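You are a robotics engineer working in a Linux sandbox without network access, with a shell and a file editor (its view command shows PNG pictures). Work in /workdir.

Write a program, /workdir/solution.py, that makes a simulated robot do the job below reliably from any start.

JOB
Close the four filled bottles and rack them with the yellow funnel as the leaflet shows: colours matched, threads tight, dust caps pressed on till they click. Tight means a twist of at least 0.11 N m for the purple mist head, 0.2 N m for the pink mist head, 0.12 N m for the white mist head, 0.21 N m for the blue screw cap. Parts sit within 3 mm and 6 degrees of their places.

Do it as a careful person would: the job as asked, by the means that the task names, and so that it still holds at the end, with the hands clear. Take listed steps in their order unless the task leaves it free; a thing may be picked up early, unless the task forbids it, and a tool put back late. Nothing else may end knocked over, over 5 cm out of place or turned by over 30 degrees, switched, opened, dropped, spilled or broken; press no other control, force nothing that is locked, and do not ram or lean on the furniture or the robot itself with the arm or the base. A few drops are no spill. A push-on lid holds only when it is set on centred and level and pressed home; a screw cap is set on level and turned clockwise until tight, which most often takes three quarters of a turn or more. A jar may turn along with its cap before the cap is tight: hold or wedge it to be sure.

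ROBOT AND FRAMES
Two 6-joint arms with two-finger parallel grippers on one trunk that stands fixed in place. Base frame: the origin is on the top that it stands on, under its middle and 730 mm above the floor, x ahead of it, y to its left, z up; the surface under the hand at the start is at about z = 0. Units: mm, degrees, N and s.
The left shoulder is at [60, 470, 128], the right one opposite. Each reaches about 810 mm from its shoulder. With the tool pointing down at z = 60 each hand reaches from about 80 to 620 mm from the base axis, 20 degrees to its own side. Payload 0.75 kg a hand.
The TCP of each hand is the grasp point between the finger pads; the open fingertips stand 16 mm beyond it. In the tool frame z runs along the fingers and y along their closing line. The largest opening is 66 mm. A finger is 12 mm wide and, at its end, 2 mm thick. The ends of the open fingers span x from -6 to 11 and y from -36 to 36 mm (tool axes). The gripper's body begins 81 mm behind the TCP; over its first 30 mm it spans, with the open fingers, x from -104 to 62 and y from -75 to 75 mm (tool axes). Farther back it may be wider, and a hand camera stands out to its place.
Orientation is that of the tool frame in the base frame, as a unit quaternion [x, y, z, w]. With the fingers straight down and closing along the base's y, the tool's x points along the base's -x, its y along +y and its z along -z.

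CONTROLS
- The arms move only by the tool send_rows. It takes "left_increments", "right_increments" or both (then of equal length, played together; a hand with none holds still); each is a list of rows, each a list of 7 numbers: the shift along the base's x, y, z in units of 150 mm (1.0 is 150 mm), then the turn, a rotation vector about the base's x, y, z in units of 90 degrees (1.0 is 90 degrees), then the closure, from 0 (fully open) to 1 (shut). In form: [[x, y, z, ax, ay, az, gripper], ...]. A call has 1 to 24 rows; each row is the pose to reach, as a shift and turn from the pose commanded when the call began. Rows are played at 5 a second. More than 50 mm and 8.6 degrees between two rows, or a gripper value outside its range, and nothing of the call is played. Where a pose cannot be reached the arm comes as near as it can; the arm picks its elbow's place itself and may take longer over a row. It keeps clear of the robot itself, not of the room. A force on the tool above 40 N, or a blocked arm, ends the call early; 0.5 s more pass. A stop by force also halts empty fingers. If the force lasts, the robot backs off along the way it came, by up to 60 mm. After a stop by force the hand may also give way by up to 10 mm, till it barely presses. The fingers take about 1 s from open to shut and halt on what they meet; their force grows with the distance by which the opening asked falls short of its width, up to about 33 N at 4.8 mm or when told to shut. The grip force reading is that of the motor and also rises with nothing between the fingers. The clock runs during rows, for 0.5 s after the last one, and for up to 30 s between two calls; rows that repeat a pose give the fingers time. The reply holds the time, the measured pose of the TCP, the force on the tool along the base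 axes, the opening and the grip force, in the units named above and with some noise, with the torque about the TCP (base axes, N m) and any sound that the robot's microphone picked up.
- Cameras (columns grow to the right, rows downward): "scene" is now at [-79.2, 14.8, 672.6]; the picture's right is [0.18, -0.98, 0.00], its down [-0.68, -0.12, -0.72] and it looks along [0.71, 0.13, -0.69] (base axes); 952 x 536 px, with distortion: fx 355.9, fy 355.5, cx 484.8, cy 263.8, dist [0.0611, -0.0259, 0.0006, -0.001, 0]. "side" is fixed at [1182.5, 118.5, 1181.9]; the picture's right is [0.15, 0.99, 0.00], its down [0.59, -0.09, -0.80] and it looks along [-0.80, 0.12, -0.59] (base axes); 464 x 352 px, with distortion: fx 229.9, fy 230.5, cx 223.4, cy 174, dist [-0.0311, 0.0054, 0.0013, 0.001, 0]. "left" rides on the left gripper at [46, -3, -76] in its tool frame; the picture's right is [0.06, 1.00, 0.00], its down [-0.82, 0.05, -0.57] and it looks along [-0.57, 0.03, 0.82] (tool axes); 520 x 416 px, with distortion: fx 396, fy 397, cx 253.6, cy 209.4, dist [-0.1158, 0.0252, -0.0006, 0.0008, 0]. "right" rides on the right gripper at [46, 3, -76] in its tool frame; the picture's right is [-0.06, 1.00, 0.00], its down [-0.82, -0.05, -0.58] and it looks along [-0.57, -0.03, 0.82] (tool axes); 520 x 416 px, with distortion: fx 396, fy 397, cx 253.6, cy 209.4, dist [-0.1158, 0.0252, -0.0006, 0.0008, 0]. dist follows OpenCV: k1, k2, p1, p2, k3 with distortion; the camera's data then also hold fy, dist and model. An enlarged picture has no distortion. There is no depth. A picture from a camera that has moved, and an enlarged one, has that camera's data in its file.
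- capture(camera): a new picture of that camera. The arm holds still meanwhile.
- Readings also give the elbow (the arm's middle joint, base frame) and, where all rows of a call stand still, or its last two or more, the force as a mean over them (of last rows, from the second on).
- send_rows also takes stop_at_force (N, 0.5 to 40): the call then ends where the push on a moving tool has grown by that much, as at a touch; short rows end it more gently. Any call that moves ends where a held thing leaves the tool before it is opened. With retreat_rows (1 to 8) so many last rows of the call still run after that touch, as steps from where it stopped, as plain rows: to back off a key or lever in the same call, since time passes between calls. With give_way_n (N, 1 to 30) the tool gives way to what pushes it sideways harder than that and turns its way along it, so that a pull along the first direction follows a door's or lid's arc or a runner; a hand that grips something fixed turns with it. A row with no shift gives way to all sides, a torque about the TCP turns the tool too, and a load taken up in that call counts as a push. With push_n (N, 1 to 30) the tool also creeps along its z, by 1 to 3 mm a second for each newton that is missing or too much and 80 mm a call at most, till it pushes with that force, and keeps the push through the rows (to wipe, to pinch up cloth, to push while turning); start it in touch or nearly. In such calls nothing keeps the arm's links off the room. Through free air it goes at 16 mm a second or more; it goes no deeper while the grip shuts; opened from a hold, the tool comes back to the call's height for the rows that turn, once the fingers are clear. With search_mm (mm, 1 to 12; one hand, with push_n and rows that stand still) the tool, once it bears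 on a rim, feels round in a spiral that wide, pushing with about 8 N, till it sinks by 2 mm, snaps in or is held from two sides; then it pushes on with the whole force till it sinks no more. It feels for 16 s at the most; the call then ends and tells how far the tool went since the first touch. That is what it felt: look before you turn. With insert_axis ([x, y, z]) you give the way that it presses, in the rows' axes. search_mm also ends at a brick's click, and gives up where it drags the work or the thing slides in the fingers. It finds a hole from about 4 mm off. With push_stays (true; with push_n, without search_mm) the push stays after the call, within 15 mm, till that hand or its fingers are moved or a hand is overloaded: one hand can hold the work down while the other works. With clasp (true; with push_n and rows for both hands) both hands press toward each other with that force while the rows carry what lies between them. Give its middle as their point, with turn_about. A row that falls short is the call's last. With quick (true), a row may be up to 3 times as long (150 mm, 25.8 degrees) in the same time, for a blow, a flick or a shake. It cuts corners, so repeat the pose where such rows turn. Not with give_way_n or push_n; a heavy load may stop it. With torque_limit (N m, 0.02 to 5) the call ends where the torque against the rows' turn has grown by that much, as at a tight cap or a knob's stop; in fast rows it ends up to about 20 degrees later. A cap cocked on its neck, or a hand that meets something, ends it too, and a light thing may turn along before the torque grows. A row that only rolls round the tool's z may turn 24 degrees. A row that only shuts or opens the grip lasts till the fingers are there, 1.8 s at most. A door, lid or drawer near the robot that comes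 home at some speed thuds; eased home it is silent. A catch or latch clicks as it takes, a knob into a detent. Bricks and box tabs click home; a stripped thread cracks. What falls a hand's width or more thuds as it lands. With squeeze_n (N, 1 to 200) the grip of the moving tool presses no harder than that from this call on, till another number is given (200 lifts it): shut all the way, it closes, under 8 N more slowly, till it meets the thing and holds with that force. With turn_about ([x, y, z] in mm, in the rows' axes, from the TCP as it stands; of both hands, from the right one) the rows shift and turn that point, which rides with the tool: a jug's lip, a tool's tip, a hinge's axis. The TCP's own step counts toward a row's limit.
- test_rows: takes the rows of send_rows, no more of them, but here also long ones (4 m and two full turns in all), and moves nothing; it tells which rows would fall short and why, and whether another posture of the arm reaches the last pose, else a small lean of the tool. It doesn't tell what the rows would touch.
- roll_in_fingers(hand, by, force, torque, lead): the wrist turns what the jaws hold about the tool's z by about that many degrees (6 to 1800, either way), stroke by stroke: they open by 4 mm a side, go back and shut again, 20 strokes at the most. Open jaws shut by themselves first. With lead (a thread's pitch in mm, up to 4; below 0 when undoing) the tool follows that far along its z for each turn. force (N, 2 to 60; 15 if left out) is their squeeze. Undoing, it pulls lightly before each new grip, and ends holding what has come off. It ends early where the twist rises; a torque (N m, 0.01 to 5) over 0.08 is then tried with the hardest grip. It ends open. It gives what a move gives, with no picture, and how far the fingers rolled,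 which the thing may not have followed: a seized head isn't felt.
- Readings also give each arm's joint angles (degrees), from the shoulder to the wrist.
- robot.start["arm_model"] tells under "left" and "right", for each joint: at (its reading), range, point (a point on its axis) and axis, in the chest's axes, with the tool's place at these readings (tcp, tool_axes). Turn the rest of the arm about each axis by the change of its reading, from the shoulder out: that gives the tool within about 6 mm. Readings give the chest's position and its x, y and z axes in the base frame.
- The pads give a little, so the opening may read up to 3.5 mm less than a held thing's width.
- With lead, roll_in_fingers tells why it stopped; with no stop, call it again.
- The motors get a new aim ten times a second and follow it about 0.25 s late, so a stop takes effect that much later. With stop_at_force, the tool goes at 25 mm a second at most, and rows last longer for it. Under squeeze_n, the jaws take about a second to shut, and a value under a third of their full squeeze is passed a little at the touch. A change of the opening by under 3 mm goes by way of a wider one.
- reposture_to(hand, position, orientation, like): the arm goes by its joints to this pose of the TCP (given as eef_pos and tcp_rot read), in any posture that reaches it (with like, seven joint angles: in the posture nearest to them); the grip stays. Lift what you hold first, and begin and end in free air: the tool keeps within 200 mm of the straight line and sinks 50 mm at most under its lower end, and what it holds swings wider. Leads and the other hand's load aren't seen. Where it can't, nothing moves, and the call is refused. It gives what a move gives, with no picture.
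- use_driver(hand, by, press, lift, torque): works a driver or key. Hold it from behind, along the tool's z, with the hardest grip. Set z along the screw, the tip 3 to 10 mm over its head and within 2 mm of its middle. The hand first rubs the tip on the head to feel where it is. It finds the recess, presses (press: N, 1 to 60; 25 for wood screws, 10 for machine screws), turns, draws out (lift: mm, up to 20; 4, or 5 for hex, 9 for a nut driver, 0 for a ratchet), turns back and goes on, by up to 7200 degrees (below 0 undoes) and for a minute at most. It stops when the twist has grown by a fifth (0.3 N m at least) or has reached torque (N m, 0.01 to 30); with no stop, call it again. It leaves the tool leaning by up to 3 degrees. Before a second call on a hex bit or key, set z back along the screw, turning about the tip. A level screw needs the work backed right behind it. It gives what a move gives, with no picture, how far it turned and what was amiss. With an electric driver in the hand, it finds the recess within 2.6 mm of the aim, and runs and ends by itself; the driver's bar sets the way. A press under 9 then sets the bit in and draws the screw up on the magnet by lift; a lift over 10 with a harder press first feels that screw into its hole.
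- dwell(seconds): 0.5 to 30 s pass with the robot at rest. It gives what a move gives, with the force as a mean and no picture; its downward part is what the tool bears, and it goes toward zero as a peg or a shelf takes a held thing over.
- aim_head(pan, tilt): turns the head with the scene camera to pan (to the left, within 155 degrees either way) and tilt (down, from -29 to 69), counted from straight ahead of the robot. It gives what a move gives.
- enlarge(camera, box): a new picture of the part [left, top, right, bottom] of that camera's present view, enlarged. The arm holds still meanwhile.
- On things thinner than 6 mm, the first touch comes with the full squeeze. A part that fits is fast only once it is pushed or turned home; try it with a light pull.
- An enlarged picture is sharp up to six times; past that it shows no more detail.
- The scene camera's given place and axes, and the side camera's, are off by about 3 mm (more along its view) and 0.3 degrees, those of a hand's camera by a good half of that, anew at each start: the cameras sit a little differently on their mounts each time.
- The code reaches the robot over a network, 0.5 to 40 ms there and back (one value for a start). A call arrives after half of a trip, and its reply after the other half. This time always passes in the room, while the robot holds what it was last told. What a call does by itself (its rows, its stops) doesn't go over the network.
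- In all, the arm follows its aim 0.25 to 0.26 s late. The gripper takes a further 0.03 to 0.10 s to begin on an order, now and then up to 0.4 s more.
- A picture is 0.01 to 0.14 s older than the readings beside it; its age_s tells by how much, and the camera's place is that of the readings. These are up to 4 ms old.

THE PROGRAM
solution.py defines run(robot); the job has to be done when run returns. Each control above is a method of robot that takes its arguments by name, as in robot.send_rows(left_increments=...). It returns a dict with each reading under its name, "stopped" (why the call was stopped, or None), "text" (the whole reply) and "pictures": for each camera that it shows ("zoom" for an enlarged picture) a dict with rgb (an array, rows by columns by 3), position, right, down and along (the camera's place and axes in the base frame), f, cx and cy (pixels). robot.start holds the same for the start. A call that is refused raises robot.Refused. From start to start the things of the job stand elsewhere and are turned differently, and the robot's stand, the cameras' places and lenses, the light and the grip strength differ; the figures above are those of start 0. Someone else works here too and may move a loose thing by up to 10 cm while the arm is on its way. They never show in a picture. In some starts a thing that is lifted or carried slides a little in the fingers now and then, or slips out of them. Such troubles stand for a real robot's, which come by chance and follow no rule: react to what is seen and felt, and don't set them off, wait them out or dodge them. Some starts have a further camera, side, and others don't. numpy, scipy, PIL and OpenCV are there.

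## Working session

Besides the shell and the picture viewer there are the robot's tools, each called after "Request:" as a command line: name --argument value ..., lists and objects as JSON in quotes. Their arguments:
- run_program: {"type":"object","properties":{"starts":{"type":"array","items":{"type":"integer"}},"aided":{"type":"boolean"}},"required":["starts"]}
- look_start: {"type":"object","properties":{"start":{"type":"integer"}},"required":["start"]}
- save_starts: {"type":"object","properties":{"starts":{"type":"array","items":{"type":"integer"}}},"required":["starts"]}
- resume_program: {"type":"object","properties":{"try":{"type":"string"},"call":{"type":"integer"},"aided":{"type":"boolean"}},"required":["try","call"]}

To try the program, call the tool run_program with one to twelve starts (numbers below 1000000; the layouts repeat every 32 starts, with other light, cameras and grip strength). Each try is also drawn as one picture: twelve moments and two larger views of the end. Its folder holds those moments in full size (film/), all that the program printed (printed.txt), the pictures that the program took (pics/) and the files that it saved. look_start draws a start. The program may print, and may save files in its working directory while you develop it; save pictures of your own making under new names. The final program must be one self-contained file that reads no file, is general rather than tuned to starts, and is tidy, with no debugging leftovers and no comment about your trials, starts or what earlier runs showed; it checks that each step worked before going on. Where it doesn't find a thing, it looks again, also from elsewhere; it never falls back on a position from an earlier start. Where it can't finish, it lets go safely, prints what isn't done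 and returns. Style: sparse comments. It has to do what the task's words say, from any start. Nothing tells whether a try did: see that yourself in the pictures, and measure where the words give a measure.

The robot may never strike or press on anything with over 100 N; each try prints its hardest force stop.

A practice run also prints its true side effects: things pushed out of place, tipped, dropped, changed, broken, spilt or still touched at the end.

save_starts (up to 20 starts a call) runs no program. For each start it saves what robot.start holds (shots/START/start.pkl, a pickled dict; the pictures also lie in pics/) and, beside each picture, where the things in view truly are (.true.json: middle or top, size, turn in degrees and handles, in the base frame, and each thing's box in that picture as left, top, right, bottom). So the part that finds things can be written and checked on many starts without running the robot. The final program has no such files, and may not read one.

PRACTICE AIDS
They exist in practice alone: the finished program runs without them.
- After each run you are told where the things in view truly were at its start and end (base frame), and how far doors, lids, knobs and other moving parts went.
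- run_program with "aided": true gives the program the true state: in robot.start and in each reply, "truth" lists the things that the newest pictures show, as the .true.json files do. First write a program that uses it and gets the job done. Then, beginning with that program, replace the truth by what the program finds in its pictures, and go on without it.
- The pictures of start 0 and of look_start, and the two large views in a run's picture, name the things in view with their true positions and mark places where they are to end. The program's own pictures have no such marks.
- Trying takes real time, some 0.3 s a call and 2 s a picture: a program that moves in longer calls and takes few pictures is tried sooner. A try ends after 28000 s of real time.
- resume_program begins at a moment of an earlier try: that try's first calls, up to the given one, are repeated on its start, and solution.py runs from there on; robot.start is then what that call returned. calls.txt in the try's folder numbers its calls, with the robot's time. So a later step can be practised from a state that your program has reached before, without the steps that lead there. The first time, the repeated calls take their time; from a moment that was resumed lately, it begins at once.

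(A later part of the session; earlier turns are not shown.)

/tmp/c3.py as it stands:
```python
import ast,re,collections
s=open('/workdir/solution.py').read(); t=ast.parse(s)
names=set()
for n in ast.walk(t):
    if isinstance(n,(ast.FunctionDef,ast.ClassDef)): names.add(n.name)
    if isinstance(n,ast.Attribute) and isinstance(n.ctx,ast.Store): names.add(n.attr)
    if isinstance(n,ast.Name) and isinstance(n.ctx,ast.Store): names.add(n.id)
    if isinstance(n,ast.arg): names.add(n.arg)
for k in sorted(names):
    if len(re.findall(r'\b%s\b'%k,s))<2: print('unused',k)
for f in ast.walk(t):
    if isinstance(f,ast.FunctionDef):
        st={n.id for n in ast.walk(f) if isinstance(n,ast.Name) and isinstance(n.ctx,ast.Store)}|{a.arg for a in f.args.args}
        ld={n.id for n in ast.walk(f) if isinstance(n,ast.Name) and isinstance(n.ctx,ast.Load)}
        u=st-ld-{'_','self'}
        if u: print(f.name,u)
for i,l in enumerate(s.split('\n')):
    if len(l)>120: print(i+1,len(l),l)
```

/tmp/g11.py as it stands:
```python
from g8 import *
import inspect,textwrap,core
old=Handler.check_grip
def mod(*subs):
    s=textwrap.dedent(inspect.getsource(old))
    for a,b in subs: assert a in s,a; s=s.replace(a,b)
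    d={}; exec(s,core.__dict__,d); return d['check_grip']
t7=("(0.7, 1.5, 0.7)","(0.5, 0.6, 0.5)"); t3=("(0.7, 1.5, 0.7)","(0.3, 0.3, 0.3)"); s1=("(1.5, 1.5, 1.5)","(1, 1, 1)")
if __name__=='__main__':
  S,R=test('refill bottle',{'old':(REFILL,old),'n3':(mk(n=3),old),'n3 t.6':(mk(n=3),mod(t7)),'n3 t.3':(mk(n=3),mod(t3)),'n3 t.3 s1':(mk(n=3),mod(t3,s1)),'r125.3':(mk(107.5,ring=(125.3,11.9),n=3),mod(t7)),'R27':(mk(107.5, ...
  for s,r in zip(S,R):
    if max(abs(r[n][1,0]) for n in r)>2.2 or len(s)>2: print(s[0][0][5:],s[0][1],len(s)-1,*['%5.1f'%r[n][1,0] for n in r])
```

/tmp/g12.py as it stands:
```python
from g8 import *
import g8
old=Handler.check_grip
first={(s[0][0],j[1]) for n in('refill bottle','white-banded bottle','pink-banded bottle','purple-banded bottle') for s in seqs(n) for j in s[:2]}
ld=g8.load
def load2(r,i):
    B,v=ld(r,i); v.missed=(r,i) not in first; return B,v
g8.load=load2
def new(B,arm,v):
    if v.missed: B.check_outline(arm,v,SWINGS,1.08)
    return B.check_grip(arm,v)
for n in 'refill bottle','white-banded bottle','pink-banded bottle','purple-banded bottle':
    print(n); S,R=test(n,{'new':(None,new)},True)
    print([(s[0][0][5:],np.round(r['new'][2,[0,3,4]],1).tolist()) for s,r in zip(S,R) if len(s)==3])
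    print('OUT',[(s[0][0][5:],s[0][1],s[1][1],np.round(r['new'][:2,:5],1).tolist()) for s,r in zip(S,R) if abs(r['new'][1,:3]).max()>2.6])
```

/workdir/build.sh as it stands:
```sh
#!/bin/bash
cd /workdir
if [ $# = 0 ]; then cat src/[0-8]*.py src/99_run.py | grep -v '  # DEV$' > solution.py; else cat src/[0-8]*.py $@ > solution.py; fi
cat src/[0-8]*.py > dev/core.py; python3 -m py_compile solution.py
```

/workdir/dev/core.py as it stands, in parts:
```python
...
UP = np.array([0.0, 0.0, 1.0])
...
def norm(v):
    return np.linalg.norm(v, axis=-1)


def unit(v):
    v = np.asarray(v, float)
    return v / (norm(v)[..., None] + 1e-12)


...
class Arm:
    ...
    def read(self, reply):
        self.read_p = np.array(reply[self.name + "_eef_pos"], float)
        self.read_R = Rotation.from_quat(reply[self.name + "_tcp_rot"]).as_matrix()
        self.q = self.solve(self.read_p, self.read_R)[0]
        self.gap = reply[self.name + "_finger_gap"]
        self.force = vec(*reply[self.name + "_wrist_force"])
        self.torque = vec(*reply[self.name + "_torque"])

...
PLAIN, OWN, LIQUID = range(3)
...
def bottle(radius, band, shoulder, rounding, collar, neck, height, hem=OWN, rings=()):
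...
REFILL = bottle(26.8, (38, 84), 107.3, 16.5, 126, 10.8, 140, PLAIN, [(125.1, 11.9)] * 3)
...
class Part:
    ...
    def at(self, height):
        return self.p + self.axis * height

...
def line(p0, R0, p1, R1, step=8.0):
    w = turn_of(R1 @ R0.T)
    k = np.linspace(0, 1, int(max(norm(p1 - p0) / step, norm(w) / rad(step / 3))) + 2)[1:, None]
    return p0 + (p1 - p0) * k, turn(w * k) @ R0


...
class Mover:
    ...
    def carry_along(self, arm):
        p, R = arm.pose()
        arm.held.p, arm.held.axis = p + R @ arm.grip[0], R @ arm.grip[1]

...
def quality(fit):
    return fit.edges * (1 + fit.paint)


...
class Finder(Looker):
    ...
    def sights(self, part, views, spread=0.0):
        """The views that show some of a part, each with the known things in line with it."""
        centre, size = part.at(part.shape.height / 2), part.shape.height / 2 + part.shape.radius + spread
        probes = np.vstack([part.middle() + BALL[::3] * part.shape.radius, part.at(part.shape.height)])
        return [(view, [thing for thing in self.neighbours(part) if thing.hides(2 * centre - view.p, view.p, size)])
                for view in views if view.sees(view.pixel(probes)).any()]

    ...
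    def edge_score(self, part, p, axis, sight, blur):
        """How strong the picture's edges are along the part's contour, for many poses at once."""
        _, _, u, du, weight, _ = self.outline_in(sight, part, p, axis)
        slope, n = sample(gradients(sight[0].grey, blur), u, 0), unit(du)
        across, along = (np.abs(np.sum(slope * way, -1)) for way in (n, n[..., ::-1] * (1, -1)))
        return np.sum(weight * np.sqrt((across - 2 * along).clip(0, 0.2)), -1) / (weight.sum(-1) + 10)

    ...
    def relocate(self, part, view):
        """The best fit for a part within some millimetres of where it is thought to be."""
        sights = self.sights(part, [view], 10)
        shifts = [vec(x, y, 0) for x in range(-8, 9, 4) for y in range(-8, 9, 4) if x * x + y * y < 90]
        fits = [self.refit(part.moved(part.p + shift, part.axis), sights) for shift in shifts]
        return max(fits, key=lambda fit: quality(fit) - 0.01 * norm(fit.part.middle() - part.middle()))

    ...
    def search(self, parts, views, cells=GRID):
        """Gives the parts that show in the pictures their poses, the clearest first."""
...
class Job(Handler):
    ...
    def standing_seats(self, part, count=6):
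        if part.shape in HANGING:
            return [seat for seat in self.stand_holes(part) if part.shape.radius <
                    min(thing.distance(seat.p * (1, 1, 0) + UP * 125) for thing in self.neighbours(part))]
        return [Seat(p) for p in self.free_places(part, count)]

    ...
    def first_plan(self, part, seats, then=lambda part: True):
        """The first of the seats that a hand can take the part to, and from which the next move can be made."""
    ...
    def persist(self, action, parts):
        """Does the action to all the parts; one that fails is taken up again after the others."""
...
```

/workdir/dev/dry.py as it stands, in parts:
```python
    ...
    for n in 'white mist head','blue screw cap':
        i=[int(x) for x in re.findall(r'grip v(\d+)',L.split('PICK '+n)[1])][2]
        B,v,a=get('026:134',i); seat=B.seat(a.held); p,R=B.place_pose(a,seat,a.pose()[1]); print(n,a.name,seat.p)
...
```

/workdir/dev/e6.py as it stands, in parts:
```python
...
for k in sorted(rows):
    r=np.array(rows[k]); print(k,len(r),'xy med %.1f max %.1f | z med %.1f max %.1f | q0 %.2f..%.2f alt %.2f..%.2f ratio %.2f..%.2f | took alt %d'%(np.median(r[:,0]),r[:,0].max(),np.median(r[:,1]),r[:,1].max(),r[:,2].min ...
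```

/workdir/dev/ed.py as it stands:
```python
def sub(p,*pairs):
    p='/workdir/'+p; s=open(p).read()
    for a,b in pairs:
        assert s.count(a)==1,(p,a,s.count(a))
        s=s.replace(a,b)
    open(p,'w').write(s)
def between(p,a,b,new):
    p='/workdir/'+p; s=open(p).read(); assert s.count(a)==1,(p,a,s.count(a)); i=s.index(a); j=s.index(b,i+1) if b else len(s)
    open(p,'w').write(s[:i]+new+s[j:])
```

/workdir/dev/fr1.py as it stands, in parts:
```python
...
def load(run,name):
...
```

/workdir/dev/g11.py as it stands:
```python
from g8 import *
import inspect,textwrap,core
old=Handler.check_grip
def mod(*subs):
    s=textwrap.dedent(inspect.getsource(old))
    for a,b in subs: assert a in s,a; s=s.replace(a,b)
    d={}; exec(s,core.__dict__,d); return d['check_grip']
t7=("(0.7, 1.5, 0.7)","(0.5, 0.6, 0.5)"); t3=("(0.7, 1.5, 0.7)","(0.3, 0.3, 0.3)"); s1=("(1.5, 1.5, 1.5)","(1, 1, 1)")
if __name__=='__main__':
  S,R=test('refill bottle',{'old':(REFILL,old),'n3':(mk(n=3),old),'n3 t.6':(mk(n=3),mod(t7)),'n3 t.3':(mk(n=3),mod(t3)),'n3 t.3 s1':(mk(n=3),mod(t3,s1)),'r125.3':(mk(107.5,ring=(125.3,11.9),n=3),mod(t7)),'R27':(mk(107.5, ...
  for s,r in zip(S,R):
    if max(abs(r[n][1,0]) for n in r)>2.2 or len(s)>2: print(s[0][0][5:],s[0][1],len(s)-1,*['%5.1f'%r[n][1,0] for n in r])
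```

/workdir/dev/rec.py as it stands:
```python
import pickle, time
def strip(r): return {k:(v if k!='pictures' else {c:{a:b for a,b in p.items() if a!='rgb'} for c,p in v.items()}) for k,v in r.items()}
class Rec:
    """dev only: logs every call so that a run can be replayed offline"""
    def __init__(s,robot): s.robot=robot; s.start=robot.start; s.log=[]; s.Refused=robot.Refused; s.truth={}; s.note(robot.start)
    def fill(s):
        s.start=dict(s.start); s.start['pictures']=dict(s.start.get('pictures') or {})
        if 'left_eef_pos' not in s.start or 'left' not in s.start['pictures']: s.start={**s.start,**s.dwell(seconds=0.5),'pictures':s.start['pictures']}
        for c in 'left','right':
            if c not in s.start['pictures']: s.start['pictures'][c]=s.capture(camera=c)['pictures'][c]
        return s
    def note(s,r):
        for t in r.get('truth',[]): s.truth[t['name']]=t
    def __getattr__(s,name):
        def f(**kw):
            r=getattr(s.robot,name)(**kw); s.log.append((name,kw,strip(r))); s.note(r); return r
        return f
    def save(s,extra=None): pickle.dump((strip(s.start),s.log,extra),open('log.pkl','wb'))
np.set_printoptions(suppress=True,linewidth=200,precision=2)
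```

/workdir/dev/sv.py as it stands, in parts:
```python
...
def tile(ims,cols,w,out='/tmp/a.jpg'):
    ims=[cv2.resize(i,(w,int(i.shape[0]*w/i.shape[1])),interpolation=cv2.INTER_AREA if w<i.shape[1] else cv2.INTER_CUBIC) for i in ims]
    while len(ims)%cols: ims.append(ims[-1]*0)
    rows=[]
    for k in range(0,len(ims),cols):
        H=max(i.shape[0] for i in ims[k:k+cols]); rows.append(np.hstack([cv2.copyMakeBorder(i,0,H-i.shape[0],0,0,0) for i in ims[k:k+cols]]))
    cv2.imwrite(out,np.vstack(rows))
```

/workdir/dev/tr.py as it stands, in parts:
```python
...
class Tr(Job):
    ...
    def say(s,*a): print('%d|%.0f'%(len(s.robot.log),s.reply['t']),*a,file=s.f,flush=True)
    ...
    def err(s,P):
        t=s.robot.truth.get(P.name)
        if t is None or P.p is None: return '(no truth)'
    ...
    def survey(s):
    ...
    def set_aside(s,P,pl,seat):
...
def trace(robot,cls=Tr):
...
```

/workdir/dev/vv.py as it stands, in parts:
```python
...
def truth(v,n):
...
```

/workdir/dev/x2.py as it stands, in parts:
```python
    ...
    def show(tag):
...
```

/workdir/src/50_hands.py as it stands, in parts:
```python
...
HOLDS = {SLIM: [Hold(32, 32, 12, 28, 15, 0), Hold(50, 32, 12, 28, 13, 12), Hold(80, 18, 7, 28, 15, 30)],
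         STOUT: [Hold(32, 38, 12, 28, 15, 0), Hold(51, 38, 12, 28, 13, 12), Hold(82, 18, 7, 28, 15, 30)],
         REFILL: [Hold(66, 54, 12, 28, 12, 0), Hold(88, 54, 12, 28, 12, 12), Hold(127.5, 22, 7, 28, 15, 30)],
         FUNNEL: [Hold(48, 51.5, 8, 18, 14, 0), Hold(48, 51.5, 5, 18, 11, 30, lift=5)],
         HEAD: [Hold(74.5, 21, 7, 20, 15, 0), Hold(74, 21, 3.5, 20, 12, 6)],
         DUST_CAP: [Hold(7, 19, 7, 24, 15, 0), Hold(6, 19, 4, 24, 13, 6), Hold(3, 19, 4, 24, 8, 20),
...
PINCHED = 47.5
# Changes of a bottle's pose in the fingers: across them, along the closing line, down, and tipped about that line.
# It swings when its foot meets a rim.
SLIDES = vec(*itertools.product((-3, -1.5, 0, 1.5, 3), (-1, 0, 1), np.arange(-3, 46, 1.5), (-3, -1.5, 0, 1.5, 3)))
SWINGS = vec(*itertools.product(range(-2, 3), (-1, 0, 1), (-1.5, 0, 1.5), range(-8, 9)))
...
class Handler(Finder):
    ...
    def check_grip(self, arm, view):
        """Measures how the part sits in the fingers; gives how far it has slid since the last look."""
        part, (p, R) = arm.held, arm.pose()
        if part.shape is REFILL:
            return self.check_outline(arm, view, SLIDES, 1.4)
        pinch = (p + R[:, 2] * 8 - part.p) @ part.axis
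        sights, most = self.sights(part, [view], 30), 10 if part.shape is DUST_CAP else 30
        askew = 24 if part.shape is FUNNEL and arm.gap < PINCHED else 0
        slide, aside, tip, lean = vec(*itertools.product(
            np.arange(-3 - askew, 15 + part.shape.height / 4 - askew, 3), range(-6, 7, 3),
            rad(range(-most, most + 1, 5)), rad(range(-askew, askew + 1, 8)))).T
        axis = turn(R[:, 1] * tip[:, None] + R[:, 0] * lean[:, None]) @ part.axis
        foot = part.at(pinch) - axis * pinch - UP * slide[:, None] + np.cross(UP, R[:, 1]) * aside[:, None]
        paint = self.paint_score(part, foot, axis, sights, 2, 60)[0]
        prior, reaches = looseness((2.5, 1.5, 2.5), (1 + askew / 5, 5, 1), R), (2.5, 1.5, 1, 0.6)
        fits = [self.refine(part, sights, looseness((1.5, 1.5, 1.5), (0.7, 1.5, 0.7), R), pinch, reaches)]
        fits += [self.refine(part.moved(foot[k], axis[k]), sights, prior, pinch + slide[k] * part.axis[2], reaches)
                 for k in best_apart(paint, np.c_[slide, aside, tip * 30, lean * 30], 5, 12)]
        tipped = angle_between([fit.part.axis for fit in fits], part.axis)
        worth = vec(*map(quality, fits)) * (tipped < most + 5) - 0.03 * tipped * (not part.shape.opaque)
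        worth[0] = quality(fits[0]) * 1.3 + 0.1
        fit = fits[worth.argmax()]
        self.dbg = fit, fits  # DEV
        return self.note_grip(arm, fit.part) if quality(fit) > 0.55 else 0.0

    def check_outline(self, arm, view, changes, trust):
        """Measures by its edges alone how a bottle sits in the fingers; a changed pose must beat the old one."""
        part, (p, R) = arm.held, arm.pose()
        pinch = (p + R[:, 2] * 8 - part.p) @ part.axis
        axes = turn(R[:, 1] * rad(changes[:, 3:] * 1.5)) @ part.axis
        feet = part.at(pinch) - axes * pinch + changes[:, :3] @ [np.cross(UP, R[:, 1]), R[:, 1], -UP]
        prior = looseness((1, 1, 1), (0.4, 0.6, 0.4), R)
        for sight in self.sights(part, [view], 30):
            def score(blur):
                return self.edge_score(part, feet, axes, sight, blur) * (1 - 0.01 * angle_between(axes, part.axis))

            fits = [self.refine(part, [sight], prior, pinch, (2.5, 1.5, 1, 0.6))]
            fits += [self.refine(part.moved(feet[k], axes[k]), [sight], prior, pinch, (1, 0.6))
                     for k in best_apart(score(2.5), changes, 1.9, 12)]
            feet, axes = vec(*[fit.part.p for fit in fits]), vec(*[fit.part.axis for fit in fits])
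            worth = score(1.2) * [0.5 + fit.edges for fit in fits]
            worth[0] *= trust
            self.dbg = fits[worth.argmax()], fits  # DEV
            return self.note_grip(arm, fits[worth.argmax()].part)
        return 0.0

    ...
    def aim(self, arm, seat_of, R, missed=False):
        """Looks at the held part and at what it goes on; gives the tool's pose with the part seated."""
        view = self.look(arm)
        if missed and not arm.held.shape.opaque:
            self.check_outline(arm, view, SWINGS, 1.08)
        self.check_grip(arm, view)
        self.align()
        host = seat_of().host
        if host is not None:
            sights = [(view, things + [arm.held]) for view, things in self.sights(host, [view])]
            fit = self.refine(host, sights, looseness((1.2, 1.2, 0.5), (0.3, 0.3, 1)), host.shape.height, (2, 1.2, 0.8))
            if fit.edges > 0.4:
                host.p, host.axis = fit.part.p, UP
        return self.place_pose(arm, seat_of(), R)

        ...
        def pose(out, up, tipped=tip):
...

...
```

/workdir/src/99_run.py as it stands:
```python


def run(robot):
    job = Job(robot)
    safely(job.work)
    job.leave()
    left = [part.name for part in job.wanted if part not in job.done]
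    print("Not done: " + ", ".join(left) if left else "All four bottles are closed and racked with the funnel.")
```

```bash
cd /workdir; sed -i 's/SLIDES, 1.4)/SLIDES, 1.3)/' src/50_hands.py; ./build.sh; T=500 ./py /tmp/g12.py | grep -v OUT; cat > /tmp/g17.py <<'E'
from g11 import *
OLD=bottle(26.8, (38, 84), 104, 21, 126, 10.8, 140, PLAIN)
def one(j):
    B,v=load(j[0],j[1]); P=B.parts['refill bottle']; o=[]
    for S in OLD,REFILL:
        P.shape=S; f=B.relocate(P,v); o.append(np.r_[f.part.at(70)-truth(v,P.name)[0],quality(f)])
    return o
E=np.array(Pool(2).map(one,[j for j in J if j[3] is None]))
for k in 0,1: print(len(E),E[:,k].mean(0),E[:,k].std(0),np.sort(E[:,k,3])[:5],np.sort(norm(E[:,k,:2]))[-5:])
E
./py /tmp/g17.py
```

```text
refill bottle
new        first: swing -0.24 sd 0.87 max 1.9 | y sd 0.48 max 1.3 | z 0.28 sd 0.54 | tilt err rms 0.48 slid max 1.9 || later: tilt err med 0.7 rms 1.2
      026_start134 1/0 1/3 4/7 3/5 14/12 17/16 1/1 3/3 7/6 5/5
      028_start182 0/0 1/0 1/1 1/1
      029_start195 1/1 0/2 1/2 2/3 1/3 1/3 2/4 4/5 5/6 6/7 7/7 6/6
      030_start232 1/1 7/7 6/6 6/6
      034_start294 0/0 2/5 4/5 10/9 14/13 16/16 17/17 20/20 22/21 22/22 22/22 21/22 21/22 26/25
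[('030_start231', [-0.8, 0.1, 0.0]), ('034_start291', [0.4, 1.1, 1.0]), ('035_start291', [1.8, 1.4, 2.0])]
white-banded bottle
new        first: swing -0.19 sd 0.75 max 1.6 | y sd 0.33 max 0.9 | z 0.25 sd 0.53 | tilt err rms 0.41 slid max 1.7 || later: tilt err med 0.7 rms 1.9
      028_start171 0/1 1/2 5/3 3/4 2/3
      030_start236 0/0 0/0 0/1
      035_start290 1/1 0/0 0/1 7/4
[('027_start137', [7.4, 9.2, 3.0]), ('027_start76', [1.4, 0.7, 0.0]), ('028_start186', [-0.4, 0.7, 1.0]), ('030_start165', [-0.5, 0.8, 1.0]), ('030_start232', [0.3, 0.9, 1.0])]
pink-banded bottle
new        first: swing -0.28 sd 0.89 max 3.0 | y sd 0.35 max 1.0 | z -1.01 sd 4.06 | tilt err rms 0.92 slid max 1.9 || later: tilt err med 0.3 rms 0.3
[('028_start161', [-1.8, 0.2, 0.0]), ('029_start208', [1.2, 0.7, 1.0]), ('029_start212', [-1.3, 0.4, 0.0]), ('030_start165', [-1.2, 2.6, 3.0])]
purple-banded bottle
new        first: swing -0.36 sd 0.95 max 3.8 | y sd 0.40 max 1.2 | z -0.73 sd 0.57 | tilt err rms 0.48 slid max 2.5 || later: tilt err med 0.7 rms 0.6
[('027_start137', [0.8, 1.6, 1.0]), ('027_start138', [-2.8, 0.8, 1.0]), ('030_start165', [1.4, 0.2, 1.0]), ('035_start297', [0.8, 2.7, 2.0])]
48 [-0.14 -0.26  0.52  0.77] [1.02 1.77 0.48 0.1 ] [0.56 0.58 0.62 0.63 0.64] [ 2.1   2.4   2.58  4.82 10.19]
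48 [-0.16 -0.03  0.48  0.89] [0.68 1.09 0.48 0.14] [0.52 0.66 0.68 0.69 0.7 ] [1.81 1.96 2.1  4.25 4.73]
```

```bash
cd /workdir; cat > /tmp/ed1.py <<'E'
from ed import *
sub('src/50_hands.py',("if missed and not arm.held.shape.opaque:","if missed and arm.held.shape is REFILL:"),
("how a bottle sits in the fingers; a changed pose must beat the old one.","how the refill bottle sits in the fingers; the old pose is trusted more."),
("# Changes of a bottle's pose in the fingers: across them, along the closing line, down, and tipped about that line.\n# It swings when its foot meets a rim.\n","# Changes of a bottle's pose in the fingers: across them, along the closing line, down, and tipped about that line\n# (in steps of 1.5 degrees). It swings when its foot meets a rim.\n"))
E
./py /tmp/ed1.py; cat > dev/xg.py <<'E'
class X(Tr):
    LIMIT=1500; fake=0; miss=0
    def check_grip(s,arm,v):
        if s.fake and s.nfake<2:
            s.nfake+=1; g=arm.grip; R=arm.pose()[1]; arm.grip=(g[0]+UP@R*s.fake,g[1]); s.carry_along(arm); r=super().check_grip(arm,v)
            s.say('  FAKE slide %d seen %.1f'%(s.fake,r),s.err(arm.held)); arm.grip=g; s.carry_along(arm)
        return super().check_grip(arm,v)
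    def drop_in(s,arm,mouth,p,R):
        if s.miss and mouth>12: p=p+unit(np.cross(UP,R[:,1]))*s.miss; s.say('  MISS',s.miss); s.miss=0
        return super().drop_in(arm,mouth,p,R)
    def work(s):
        s.survey(); P=s.parts['refill bottle']; H=HOLDS[REFILL][0]; rng=np.random.default_rng(int(abs(P.p[1])))
        for k in range(3):
            s.fake,s.nfake,s.miss=0,0,rng.uniform(3.5,6)*(-1)**k; HOLDS[REFILL][:]=[H]
            s.persist(s.install,[P]); s.done.discard(P)
            if k==2: break
            s.fake=rng.uniform(8,18)+12*k; HOLDS[REFILL][:]=[H._replace(low=66+s.fake)]
            seats=s.standing_seats(P); s.set_aside(P,*s.first_plan(P,seats[k:]+seats))
def run(robot): trace(robot,X)
E
./build.sh dev/rec.py dev/tr.py dev/xg.py
```

```text
(no output)
```

Request:
run_program --starts '[288,290,291,294,296]' --aided true

```text
start 288: the program ran to its end; ended at 228 s after 168 calls; force stops 0; side effects: none; picture: runs/036_start288/film.png
truly, at the start (base frame, mm): yellow funnel middle [339.0, -322.0, 30.0], turned -82.0 degrees; purple-banded bottle middle [496.0, 78.0, 46.0], turned -45.0 degrees; pink-banded bottle middle [502.0, -121.0, 46.0], turned -4.0 degrees; white-banded bottle middle [331.0, 82.0, 55.0], turned -112.0 degrees; refill bottle middle [242.0, 213.0, 70.0], turned -116.0 degrees; purple mist head middle [405.0, -145.0, 74.0], turned -90.0 degrees; purple dust cap middle [475.0, 10.0, 11.0], turned -102.0 degrees; pink mist head middle [405.0, -200.0, 74.0], turned -90.0 degrees; pink dust cap middle [478.0, -177.0, 11.0], turned 31.0 degrees; white mist head middle [405.0, -90.0, 74.0], turned -90.0 degrees; white dust cap middle [359.0, -77.0, 19.0], turned 100.0 degrees; blue screw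 cap middle [388.0, 14.0, 16.0], turned -16.0 degrees; purple spray button middle [339.0, -423.0, 107.0], slid to -0.0 (shut 0.0, open 5.0); flip lid of the solution bottle middle [444.0, -439.0, 163.0], turned to -0.0 degrees (shut 0.0, open 150.0); pink spray button middle [282.0, -432.0, 107.0], slid to -0.0 (shut 0.0, open 5.0); teal cap middle [444.0, -439.0, 153.0], turned 160.0 degrees
truly, at the end (base frame, mm): yellow funnel middle [339.0, -322.0, 30.0], turned -82.0 degrees; purple-banded bottle middle [496.0, 78.0, 46.0], turned -45.0 degrees; pink-banded bottle middle [502.0, -121.0, 46.0], turned -4.0 degrees; white-banded bottle middle [331.0, 82.0, 55.0], turned -112.0 degrees; refill bottle middle [214.0, 34.0, 78.0], turned -66.0 degrees; purple mist head middle [405.0, -145.0, 74.0], turned -90.0 degrees; purple dust cap middle [475.0, 10.0, 11.0], turned -102.0 degrees; pink mist head middle [405.0, -200.0, 74.0], turned -90.0 degrees; pink dust cap middle [478.0, -177.0, 11.0], turned 31.0 degrees; white mist head middle [405.0, -90.0, 74.0], turned -90.0 degrees; white dust cap middle [359.0, -77.0, 19.0], turned 100.0 degrees; blue screw cap middle [388.0, 14.0, 16.0], turned -16.0 degrees; pink spray button middle [282.0, -432.0, 107.0], slid to -0.0 (shut 0.0, open 5.0); green spray button middle [330.0, 420.0, 109.0], slid to -0.0 (shut 0.0, open 5.0); purple spray button middle [339.0, -423.0, 107.0], slid to -0.0 (shut 0.0, open 5.0); flip lid of the solution bottle middle [444.0, -439.0, 163.0], turned to -0.0 degrees (shut 0.0, open 150.0)
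truly, parts that move: purple spray button slides from 0 (shut) to 5 (open) mm: -0 at the start, -0 to -0 on the way, -0 at the end; flip lid of the solution bottle turns from 0 (shut) to 150 (open) degrees: -0 at the start, -0 to -0 on the way, -0 at the end; pink spray button slides from 0 (shut) to 5 (open) mm: -0 at the start, -0 to -0 on the way, -0 at the end; blue spray button slides from 0 (shut) to 5 (open) mm: -0 at the start, -0 to -0 on the way, -0 at the end; green spray button slides from 0 (shut) to 5 (open) mm: -0 at the start, -0 to -0 on the way, -0 at the end; white spray button slides from 0 (shut) to 5 (open) mm: -0 at the start, -0 to -0 on the way, -0 at the end

start 290: the program ran to its end; ended at 239 s after 168 calls; force stops 0; side effects: none; picture: runs/036_start290/film.png
truly, at the start (base frame, mm): yellow funnel middle [283.0, -353.0, 38.0], turned -178.0 degrees; purple-banded bottle middle [488.0, -19.0, 46.0], turned -117.0 degrees; pink-banded bottle middle [369.0, -93.0, 54.0], turned 172.0 degrees; white-banded bottle middle [229.0, 190.0, 47.0], turned 5.0 degrees; refill bottle middle [409.0, -16.0, 78.0], turned 176.0 degrees; purple mist head middle [392.0, -204.0, 74.0], turned -89.0 degrees; purple dust cap middle [285.0, -118.0, 19.0], turned 140.0 degrees; pink mist head middle [393.0, -259.0, 74.0], turned -89.0 degrees; pink dust cap middle [501.0, -164.0, 11.0], turned -37.0 degrees; white mist head middle [391.0, -149.0, 74.0], turned -89.0 degrees; white dust cap middle [463.0, -225.0, 11.0], turned 8.0 degrees; blue screw cap middle [351.0, 23.0, 16.0], turned -111.0 degrees; green spray button middle [330.0, 370.0, 109.0], slid to -0.0 (shut 0.0, open 5.0); green spray head middle [330.0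, 370.0, 77.0], turned -120.0 degrees; lab beaker middle [480.0, 520.0, 48.0], turned -160.0 degrees; green-topped spray bottle middle [330.0, 370.0, 47.0], turned -120.0 degrees
truly, at the end (base frame, mm): yellow funnel middle [283.0, -353.0, 38.0], turned -178.0 degrees; purple-banded bottle middle [488.0, -19.0, 46.0], turned -117.0 degrees; pink-banded bottle middle [369.0, -93.0, 54.0], turned 172.0 degrees; white-banded bottle middle [229.0, 190.0, 47.0], turned 5.0 degrees; refill bottle middle [213.0, -16.0, 78.0], turned -142.0 degrees; purple mist head middle [392.0, -204.0, 74.0], turned -89.0 degrees; purple dust cap middle [285.0, -118.0, 19.0], turned 140.0 degrees; pink mist head middle [393.0, -259.0, 74.0], turned -89.0 degrees; white mist head middle [391.0, -149.0, 74.0], turned -89.0 degrees; blue screw cap middle [351.0, 23.0, 16.0], turned -111.0 degrees; pink spray button middle [282.0, -482.0, 107.0], slid to -0.0 (shut 0.0, open 5.0); purple spray button middle [339.0, -473.0, 107.0], slid to -0.0 (shut 0.0, open 5.0); white spray button middle [212.0, -455.0, 109.0], slid to -0.0 (shut 0.0, open 5.0); flip lid of the solution bottle middle [444.0, -489.0, 163.0], turned to -0.0 degrees (shut 0.0, open 150.0); pink spray head middle [282.0, -482.0, 75.0], turned -140.0 degrees; teal cap middle [444.0, -489.0, 153.0], turned 160.0 degrees
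truly, parts that move: green spray button slides from 0 (shut) to 5 (open) mm: -0 at the start, -0 to -0 on the way, -0 at the end; blue spray button slides from 0 (shut) to 5 (open) mm: -0 at the start, -0 to -0 on the way, -0 at the end; pink spray button slides from 0 (shut) to 5 (open) mm: -0 at the start, -0 to -0 on the way, -0 at the end; purple spray button slides from 0 (shut) to 5 (open) mm: -0 at the start, -0 to -0 on the way, -0 at the end; flip lid of the solution bottle turns from 0 (shut) to 150 (open) degrees: -0 at the start, -0 to -0 on the way, -0 at the end; white spray button slides from 0 (shut) to 5 (open) mm: -0 at the start, -0 to -0 on the way, -0 at the end

start 291: the program ran to its end; ended at 241 s after 175 calls; force stops 0; side effects: none; picture: runs/036_start291/film.png
truly, at the start (base frame, mm): yellow funnel middle [486.0, -174.0, 30.0], turned 18.0 degrees; purple-banded bottle middle [475.0, -317.0, 46.0], turned -161.0 degrees; pink-banded bottle middle [498.0, 18.0, 46.0], turned -100.0 degrees; white-banded bottle middle [309.0, -183.0, 55.0], turned 165.0 degrees; refill bottle middle [391.0, 60.0, 78.0], turned 103.0 degrees; purple mist head middle [405.0, -145.0, 74.0], turned -90.0 degrees; purple dust cap middle [393.0, -26.0, 19.0], turned 51.0 degrees; pink mist head middle [405.0, -200.0, 74.0], turned -90.0 degrees; pink dust cap middle [495.0, -109.0, 11.0], turned -85.0 degrees; white mist head middle [405.0, -90.0, 74.0], turned -90.0 degrees; white dust cap middle [278.0, -66.0, 11.0], turned 95.0 degrees; blue screw cap middle [239.0, 184.0, 8.0], turned -62.0 degrees; flip lid of the solution bottle middle [444.0, -439.0, 163.0], turned to -0.0 degrees (shut 0.0, open 150.0); teal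 cap middle [444.0, -439.0, 153.0], turned 160.0 degrees; purple spray button middle [339.0, -423.0, 107.0], slid to -0.0 (shut 0.0, open 5.0); purple spray head middle [339.0, -423.0, 75.0], turned -30.0 degrees
truly, at the end (base frame, mm): yellow funnel middle [486.0, -174.0, 30.0], turned 18.0 degrees; purple-banded bottle middle [475.0, -317.0, 46.0], turned -161.0 degrees; pink-banded bottle middle [498.0, 18.0, 46.0], turned -100.0 degrees; white-banded bottle middle [309.0, -183.0, 55.0], turned 165.0 degrees; refill bottle middle [214.0, 35.0, 78.0], turned 83.0 degrees; purple mist head middle [405.0, -145.0, 74.0], turned -90.0 degrees; purple dust cap middle [393.0, -26.0, 19.0], turned 51.0 degrees; pink mist head middle [405.0, -200.0, 74.0], turned -90.0 degrees; white mist head middle [405.0, -90.0, 74.0], turned -90.0 degrees; white dust cap middle [278.0, -66.0, 11.0], turned 95.0 degrees; blue screw cap middle [239.0, 184.0, 8.0], turned -62.0 degrees; pink spray button middle [282.0, -432.0, 107.0], slid to -0.0 (shut 0.0, open 5.0); green spray button middle [330.0, 420.0, 109.0], slid to -0.0 (shut 0.0, open 5.0); flip lid of the solution bottle middle [444.0, -439.0, 163.0], turned to -0.0 degrees (shut 0.0, open 150.0); purple spray button middle [339.0, -423.0, 107.0], slid to -0.0 (shut 0.0, open 5.0); pink spray head middle [282.0, -432.0, 75.0], turned -140.0 degrees
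truly, parts that move: flip lid of the solution bottle turns from 0 (shut) to 150 (open) degrees: -0 at the start, -0 to -0 on the way, -0 at the end; purple spray button slides from 0 (shut) to 5 (open) mm: -0 at the start, -0 to -0 on the way, -0 at the end; pink spray button slides from 0 (shut) to 5 (open) mm: -0 at the start, -0 to -0 on the way, -0 at the end; green spray button slides from 0 (shut) to 5 (open) mm: -0 at the start, -0 to -0 on the way, -0 at the end; blue spray button slides from 0 (shut) to 5 (open) mm: -0 at the start, -0 to -0 on the way, -0 at the end; white spray button slides from 0 (shut) to 5 (open) mm: -0 at the start, -0 to -0 on the way, -0 at the end

start 294: the program ran to its end; ended at 216 s after 164 calls; force stops 0; side effects: none; picture: runs/036_start294/film.png
truly, at the start (base frame, mm): yellow funnel middle [313.0, -423.0, 30.0], turned 13.0 degrees; purple-banded bottle middle [498.0, -335.0, 46.0], turned -135.0 degrees; pink-banded bottle middle [486.0, -180.0, 46.0], turned 154.0 degrees; white-banded bottle middle [191.0, 56.0, 47.0], turned -35.0 degrees; refill bottle middle [495.0, -8.0, 70.0], turned -81.0 degrees; purple mist head middle [405.0, -245.0, 74.0], turned -90.0 degrees; pink mist head middle [405.0, -300.0, 74.0], turned -90.0 degrees; white mist head middle [405.0, -190.0, 74.0], turned -90.0 degrees; blue screw cap middle [454.0, -430.0, 8.0], turned -67.0 degrees; lab beaker middle [480.0, 470.0, 48.0], turned -160.0 degrees; green spray button middle [330.0, 320.0, 109.0], slid to -0.0 (shut 0.0, open 5.0); green spray head middle [330.0, 320.0, 77.0], turned -120.0 degrees; green-topped spray bottle middle [330.0, 320.0, 47.0], turned -120.0 degrees; sponge middle [240.0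, 470.0, 16.0]; flip lid of the solution bottle middle [444.0, -539.0, 163.0], turned to -0.0 degrees (shut 0.0, open 150.0); small white funnel middle [480.0, 320.0, 30.0], turned 180.0 degrees
truly, at the end (base frame, mm): yellow funnel middle [313.0, -423.0, 30.0], turned 13.0 degrees; purple-banded bottle middle [498.0, -335.0, 46.0], turned -135.0 degrees; pink-banded bottle middle [486.0, -180.0, 46.0], turned 154.0 degrees; white-banded bottle middle [191.0, 56.0, 47.0], turned -35.0 degrees; refill bottle middle [214.0, -64.0, 78.0], turned -149.0 degrees; purple mist head middle [405.0, -245.0, 74.0], turned -90.0 degrees; purple dust cap middle [326.0, -172.0, 19.0], turned -21.0 degrees; pink mist head middle [405.0, -300.0, 74.0], turned -90.0 degrees; pink dust cap middle [270.0, -405.0, 10.0], turned 90.0 degrees; white mist head middle [405.0, -190.0, 74.0], turned -90.0 degrees; white dust cap middle [346.0, 0.0, 19.0], turned -159.0 degrees; blue screw cap middle [454.0, -430.0, 8.0], turned -67.0 degrees; pink spray button middle [282.0, -532.0, 107.0], slid to -0.0 (shut 0.0, open 5.0); white spray button middle [212.0, -505.0, 109.0], slid to -0.0 (shut 0.0, open 5.0); purple spray button middle [339.0, -523.0, 107.0], slid to -0.0 (shut 0.0, open 5.0); flip lid of the solution bottle middle [444.0, -539.0, 163.0], turned to -0.0 degrees (shut 0.0, open 150.0)
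truly, parts that move: green spray button slides from 0 (shut) to 5 (open) mm: -0 at the start, -0 to -0 on the way, -0 at the end; flip lid of the solution bottle turns from 0 (shut) to 150 (open) degrees: -0 at the start, -0 to -0 on the way, -0 at the end; purple spray button slides from 0 (shut) to 5 (open) mm: -0 at the start, -0 to -0 on the way, -0 at the end; pink spray button slides from 0 (shut) to 5 (open) mm: -0 at the start, -0 to -0 on the way, -0 at the end; white spray button slides from 0 (shut) to 5 (open) mm: -0 at the start, -0 to -0 on the way, -0 at the end; blue spray button slides from 0 (shut) to 5 (open) mm: -0 at the start, -0 to -0 on the way, -0 at the end

start 296: the program ran to its end; ended at 228 s after 165 calls; force stops 0; side effects: none; picture: runs/036_start296/film.png
truly, at the start (base frame, mm): yellow funnel middle [465.0, -171.0, 30.0], turned 121.0 degrees; purple-banded bottle middle [434.0, -18.0, 54.0], turned 149.0 degrees; pink-banded bottle middle [480.0, -280.0, 46.0], turned -145.0 degrees; white-banded bottle middle [248.0, 79.0, 47.0], turned 74.0 degrees; refill bottle middle [194.0, 157.0, 70.0], turned 20.0 degrees; purple mist head middle [405.0, -195.0, 74.0], turned -90.0 degrees; purple dust cap middle [277.0, -125.0, 11.0], turned 96.0 degrees; pink mist head middle [405.0, -250.0, 74.0], turned -90.0 degrees; white mist head middle [405.0, -140.0, 74.0], turned -90.0 degrees; white dust cap middle [369.0, -168.0, 19.0], turned 165.0 degrees; blue screw cap middle [466.0, -365.0, 8.0], turned -14.0 degrees; sprayer board middle [365.0, -140.0, 47.0], turned -90.0 degrees; purple spray button middle [339.0, -473.0, 107.0], slid to -0.0 (shut 0.0, open 5.0); purple spray head middle [339.0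, -473.0, 75.0], turned -30.0 degrees; flip lid of the solution bottle middle [444.0, -488.0, 163.0], turned to -0.0 degrees (shut 0.0, open 150.0); pink spray button middle [282.0, -481.0, 107.0], slid to -0.0 (shut 0.0, open 5.0)
truly, at the end (base frame, mm): yellow funnel middle [465.0, -171.0, 30.0], turned 121.0 degrees; purple-banded bottle middle [434.0, -18.0, 54.0], turned 149.0 degrees; pink-banded bottle middle [480.0, -280.0, 46.0], turned -145.0 degrees; white-banded bottle middle [248.0, 79.0, 47.0], turned 74.0 degrees; refill bottle middle [214.0, -15.0, 78.0], turned 4.0 degrees; purple mist head middle [405.0, -195.0, 74.0], turned -90.0 degrees; purple dust cap middle [277.0, -125.0, 11.0], turned 96.0 degrees; pink mist head middle [405.0, -250.0, 74.0], turned -90.0 degrees; pink dust cap middle [273.0, -254.0, 10.0], turned -61.0 degrees; white mist head middle [405.0, -140.0, 74.0], turned -90.0 degrees; white dust cap middle [369.0, -168.0, 19.0], turned 165.0 degrees; blue screw cap middle [466.0, -365.0, 8.0], turned -14.0 degrees; pink spray button middle [282.0, -481.0, 107.0], slid to -0.0 (shut 0.0, open 5.0); purple spray button middle [339.0, -473.0, 107.0], slid to -0.0 (shut 0.0, open 5.0); white spray button middle [213.0, -455.0, 109.0], slid to -0.0 (shut 0.0, open 5.0); flip lid of the solution bottle middle [444.0, -488.0, 163.0], turned to -0.0 degrees (shut 0.0, open 150.0)
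truly, parts that move: purple spray button slides from 0 (shut) to 5 (open) mm: -0 at the start, -0 to -0 on the way, -0 at the end; flip lid of the solution bottle turns from 0 (shut) to 150 (open) degrees: -0 at the start, -0 to -0 on the way, -0 at the end; pink spray button slides from 0 (shut) to 5 (open) mm: -0 at the start, -0 to -0 on the way, -0 at the end; green spray button slides from 0 (shut) to 5 (open) mm: -0 at the start, -0 to -0 on the way, -0 at the end; white spray button slides from 0 (shut) to 5 (open) mm: -0 at the start, -0 to -0 on the way, -0 at the end; blue spray button slides from 0 (shut) to 5 (open) mm: -0 at the start, -0 to -0 on the way, -0 at the end
```

```bash
cd /workdir; for s in 288 290 291 294 296; do echo == $s; grep -E "PICK|FAKE|MISS|SWING|RECOVER|lower from.* 2[0-9]\.[0-9]\] to|DONE|EXC|FINISHED|rack moved" runs/036_start$s/out.txt | cut -d' ' -f2- | sed 's/refill bottle//; s/\[0.0 0.0 1.0\]//; s/skew.*//' | cut -c1-100 ; grep -o "refB[^|]*" runs/036_start$s/out.txt; done | head -170
```

```text
== 288
PICK  [242 210 1]  left tilt 0 low 66.0 
  MISS 5.304697636555257
  lower from [0.1 -2.1 28.5] to [-2.4 0.2 21.1] F [0 -6 10]
  SWING 0.1 e[1 0 1] t0/1
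  lower from [0.1 -0.2 27.5] to [0.2 0.5 13.5] F [1 -6 -1]
DONE  [-1 1 0] t0 y-136
PICK  [214 33 8]  left tilt 0 low 80.8 
  FAKE slide 14 seen 15.0 e[-0 2 -1] t0/0
  FAKE slide 14 seen 14.8 e[0 1 -1] t1/0
PICK  [321 6 8]  left tilt 0 low 66.0 
  MISS -4.537426360180693
  lower from [-0.1 0.1 27.3] to [1.5 0.7 21.4] F [2 -0 8]
  SWING 0.1 e[0 1 2] t0/0
  lower from [-0.3 -0.1 28.5] to [0.0 -0.2 13.3] F [-1 2 -2]
DONE  [-0 0 0] t0 y-135
PICK  [214 33 8]  left tilt -30 low 92.2 
  FAKE slide 26 seen 27.2 e[0 0 -0] t2/0
  FAKE slide 26 seen 26.1 e[-1 0 0] t0/0
PICK  [320 -113 8]  left tilt -30 low 66.0 
  MISS 3.538886080153078
  lower from [0.0 0.0 27.6] to [1.5 -1.5 20.7] F [2 1 -0]
  SWING 1.5 e[0 -0 1] t2/3
  lower from [-0.9 -1.1 27.7] to [0.0 -0.9 14.3] F [1 -3 -1]
DONE  [-0 -1 0] t0 y-66
FINISHED w601
refB 0.60 e[0 -0 1] t0/0 
== 290
PICK  [411 -13 8]  right tilt 10 low 66.0 
  MISS 4.1270611452711154
  lower from [0.8 0.0 28.9] to [1.8 -0.5 21.0] F [0 -1 6]
  SWING 1.3 e[1 -0 2] t1/1
  lower from [-0.7 0.8 28.3] to [1.3 -1.3 16.9] F [-0 -4 -5]
  glance v18 rack moved [-0.5 -0.3 0.2]
DONE  [0 0 0] t0 y-143
PICK  [215 -12 8]  right tilt 0 low 83.5 
  FAKE slide 17 seen 18.0 e[-2 -1 -0] t1/1
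  FAKE slide 17 seen 17.8 e[-0 1 0] t0/0
PICK  [306 -7 8]  right tilt 0 low 66.0 
  MISS -3.9733009613494032
  lower from [-0.1 0.1 26.7] to [-1.6 1.1 14.1] F [-3 -3 -4]
DONE  [0 0 0] t0 y-143
PICK  [215 -12 8]  right tilt 0 low 87.8 
  FAKE slide 21 seen 22.2 e[0 0 -1] t0/1
  FAKE slide 21 seen 21.0 e[0 0 0] t0/0
PICK  [306 -65 8]  right tilt 0 low 66.0 
  MISS 4.374723101489893
  lower from [-0.3 0.3 28.6] to [-2.5 1.6 20.8] F [-3 -7 2]
  SWING 0.2 e[0 1 1] t1/1
  lower from [-0.2 0.2 27.9] to [-0.4 -0.5 16.3] F [-2 -2 -5]
DONE  [0 -1 0] t0 y-142
FINISHED w607
refB 0.50 e[0 -0 0] t0/0 
== 291
PICK  [391 56 8]  left tilt 0 low 66.0 
  MISS 5.3153151249088495
  lower from [0.2 0.1 28.0] to [-2.0 -0.5 21.8] F [-2 3 7]
  SWING 0.1 e[0 -1 1] t0/0
  lower from [-0.5 0.6 29.1] to [-0.2 -0.1 15.3] F [1 -0 -1]
DONE  [-1 0 0] t0 y84
PICK  [214 32 8]  left tilt 0 low 74.2 
  FAKE slide 8 seen 6.9 e[1 -0 1] t0/0
  FAKE slide 8 seen 7.7 e[-0 -1 2] t0/1
  SWING 0.1 e[0 -1 2] t0/0
PICK  [321 23 8]  left tilt 0 low 66.0 
  MISS -5.952002669423189
  lower from [-0.4 0.1 27.8] to [3.1 0.3 21.8] F [5 -8 8]
  SWING 0.1 e[0 0 1] t1/1
  lower from [0.3 -0.1 27.2] to [0.0 0.0 16.3] F [-1 3 -3]
DONE  [-1 0 0] t0 y83
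PICK  [214 32 8]  left tilt -10 low 93.2 
  FAKE slide 27 seen 27.8 e[1 -1 -0] t0/0
  FAKE slide 27 seen 26.9 e[1 -1 -0] t1/0
PICK  [320 -34 8]  left tilt -10 low 66.0 
  MISS 4.860530397523458
  lower from [-0.4 0.2 28.2] to [0.0 -3.1 20.2] F [1 -1 2]
  SWING 0.3 e[1 -1 0] t1/1
  lower from [0.4 -0.1 27.7] to [0.5 0.2 12.3] F [-0 -3 -2]
DONE  [-1 0 0] t0 y83
FINISHED w635
refB 0.44 e[0 -1 0] t0/0 
== 294
PICK  [494 -3 0]  left tilt -30 low 66.0 
  MISS 3.714122917859061
  lower from [0.5 0.2 26.3] to [-1.8 -1.9 21.0] F [0 -7 2]
  SWING 3.0 e[-1 -1 1] t2/1
  lower from [-0.1 0.0 27.5] to [-0.9 -1.0 13.0] F [-2 4 -4]
DONE  [0 -1 0] t0 y-140
PICK  [213 -61 8]  left tilt -20 low 76.4 
  FAKE slide 10 seen 10.4 e[-1 -0 -0] t1/0
  FAKE slide 10 seen 10.7 e[0 -1 -0] t0/1
PICK  [318 -67 8]  left tilt -20 low 66.0 
  MISS -5.503186163015992
  lower from [0.7 -1.5 28.9] to [0.3 -3.8 25.3] F [3 -7 7]
  SWING 0.4 e[-0 0 2] t0/2
  lower from [1.3 -0.1 27.4] to [-0.1 -0.1 14.7] F [0 0 -3]
DONE  [-1 -0 0] t0 y-139
PICK  [213 -61 8]  left tilt -30 low 91.8 
  FAKE slide 25 seen 25.6 e[-0 -0 -0] t0/0
  FAKE slide 25 seen 25.7 e[-0 -0 0] t1/1
PICK  [345 -126 8]  left tilt -30 low 66.0 
  MISS 3.735321605600998
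  lower from [0.4 0.1 27.6] to [-2.4 -2.2 16.7] F [-2 -1 -3]
DONE  [0 1 0] t0 y-149
FINISHED w549
refB 0.53 e[-1 1 0] t0/0 
== 296
PICK  [190 161 1]  left tilt 0 low 66.0 
  MISS 4.671524015365482
  lower from [-0.2 -0.1 28.7] to [-3.0 0.2 15.6] F [-2 2 -2]
DONE  [1 -0 0] t0 y8
PICK  [211 -10 8]  left tilt -10 low 81.2 
  FAKE slide 15 seen 0.3 e[-0 -0 16] t0/0
  FAKE slide 15 seen 0.4 e[-1 1 15] t0/1
PICK  [315 -13 8]  left tilt -10 low 66.0 
  MISS -4.094478512297243
  lower from [0.0 -0.8 28.0] to [0.9 -0.5 21.6] F [-3 6 1]
  SWING 0.3 e[-1 -1 1] t2/3
  lower from [-0.6 1.2 28.0] to [0.5 -3.4 18.6] F [2 -5 3]
  SWING 5.8 e[-1 0 1] t7/7
  lower from [-0.2 0.0 26.7] to [-0.3 0.4 11.6] F [2 -6 -1]
DONE  [1 -1 0] t0 y6
PICK  [211 -10 8]  left tilt 0 low 88.6 
  FAKE slide 22 seen 22.1 e[-0 0 0] t0/0
  FAKE slide 22 seen 22.4 e[-0 0 0] t0/0
PICK  [315 47 8]  left tilt 0 low 66.0 
  MISS 4.968852353421029
  lower from [0.4 0.2 27.5] to [0.2 -1.6 20.4] F [2 -4 3]
  SWING 0.3 e[-0 -1 -1] t2/1
  lower from [0.1 -0.6 26.4] to [0.0 -0.3 16.4] F [-2 4 -3]
DONE  [1 -0 0] t0 y4
FINISHED w598
refB 0.63 e[-2 -1 1] t0/0 
```

```bash
cd /workdir; grep -B1 "FAKE slide 15" runs/036_start296/out.txt; cat > /tmp/g18.py <<'E'
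from g8 import *
import re
ims=[]
for run in sorted(glob.glob('runs/036_*')):
  L=open(run+'/out.txt').read().split('\n')
  for a,b in zip(L,L[1:]):
    if 'FAKE' not in b: continue
    i=int(re.search(r'grip v(\d+)',a)[1]); s=int(re.search(r'slide (\d+)',b)[1])+.5
    B,v=load(run,i); arm=v.arm; P=arm.held; g0=arm.grip; p,R=arm.pose(); arm.grip=(g0[0]+UP@R*s,g0[1]); B.carry_along(arm); sight=B.sights(P,[v],30)[0]
    B.check_grip(arm,v); F=B.dbg[1]; w=[float(B.edge_score(P,f.part.p,f.part.axis,sight,1.2))*(.5+f.edges) for f in F]; k=np.argmax(w[1:])+1
    print(run[5:],i,s,'ratio %.2f'%(w[k]/w[0]),np.round(F[k].part.p-p-R@g0[0],1))
    if w[k]/w[0]<1.35: ims.append(show(B,v,[P.name],run,1.3))
tile(ims,3,480)
E
./py /tmp/g18.py
```

```text
62|94   grip v21 0.24*0.53 gap 52.0 dmid [0.0 0.0 -0.3] daxis 0.2 e[-0 -0 16] t0/0
62|94   FAKE slide 15 seen 0.3 e[-0 -0 16] t0/0
--
66|98   grip v23 0.26*0.64 gap 52.0 dmid [0.1 0.0 -0.4] daxis 0.2 e[-1 1 15] t0/1
66|98   FAKE slide 15 seen 0.4 e[-1 1 15] t0/1
036_start288 22 14.5 ratio 1.78 [-1.4  0.2 -0.3]
036_start288 24 14.5 ratio 2.97 [ 0.3 -0.7  1.1]
036_start288 36 26.5 ratio 2.82 [-0.4  0.1 -0.2]
036_start288 38 26.5 ratio 2.44 [-0.4 -0.  -0.1]
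036_start290 22 17.5 ratio 1.40 [-1.6 -0.6 -0.4]
036_start290 24 17.5 ratio 2.56 [ 0.6  0.5 -0.3]
036_start290 35 21.5 ratio 2.76 [ 0.2 -0.  -0.5]
036_start290 37 21.5 ratio 3.83 [0.2 0.1 0.4]
036_start291 22 8.5 ratio 2.13 [0.  0.7 1.3]
036_start291 24 8.5 ratio 1.94 [-0.5  0.4  0.1]
036_start291 37 27.5 ratio 1.97 [ 0.5 -0.4 -0.4]
036_start291 39 27.5 ratio 1.76 [-0.1  0.1  0.5]
036_start294 22 10.5 ratio 2.28 [ 0.  -0.1 -0. ]
036_start294 24 10.5 ratio 1.94 [ 0.1 -2.1  3. ]
036_start294 36 25.5 ratio 2.26 [ 0.1 -0.7  0.1]
036_start294 38 25.5 ratio 2.94 [ 0.2 -0.1  0.1]
036_start296 21 15.5 ratio 0.99 [ 0.   0.3 15.6]
036_start296 23 15.5 ratio 1.22 [ 0.1 -0.2  0.4]
036_start296 36 22.5 ratio 2.48 [-0.2 -0.1  0.5]
036_start296 38 22.5 ratio 2.76 [ 0.2 -0.1  0.1]
```

```bash
cd /workdir; sed -i 's/SLIDES, 1.3)/SLIDES, 1.2)/' src/50_hands.py; ./build.sh; ./py /tmp/c3.py; cp solution.py dev/versions/v3.py; grep -c DEV solution.py; awk 'length>120' solution.py | wc -l
ls runs | grep -E "start3(0[1-9]|1[0-9])$"
```

```text
0
0
```

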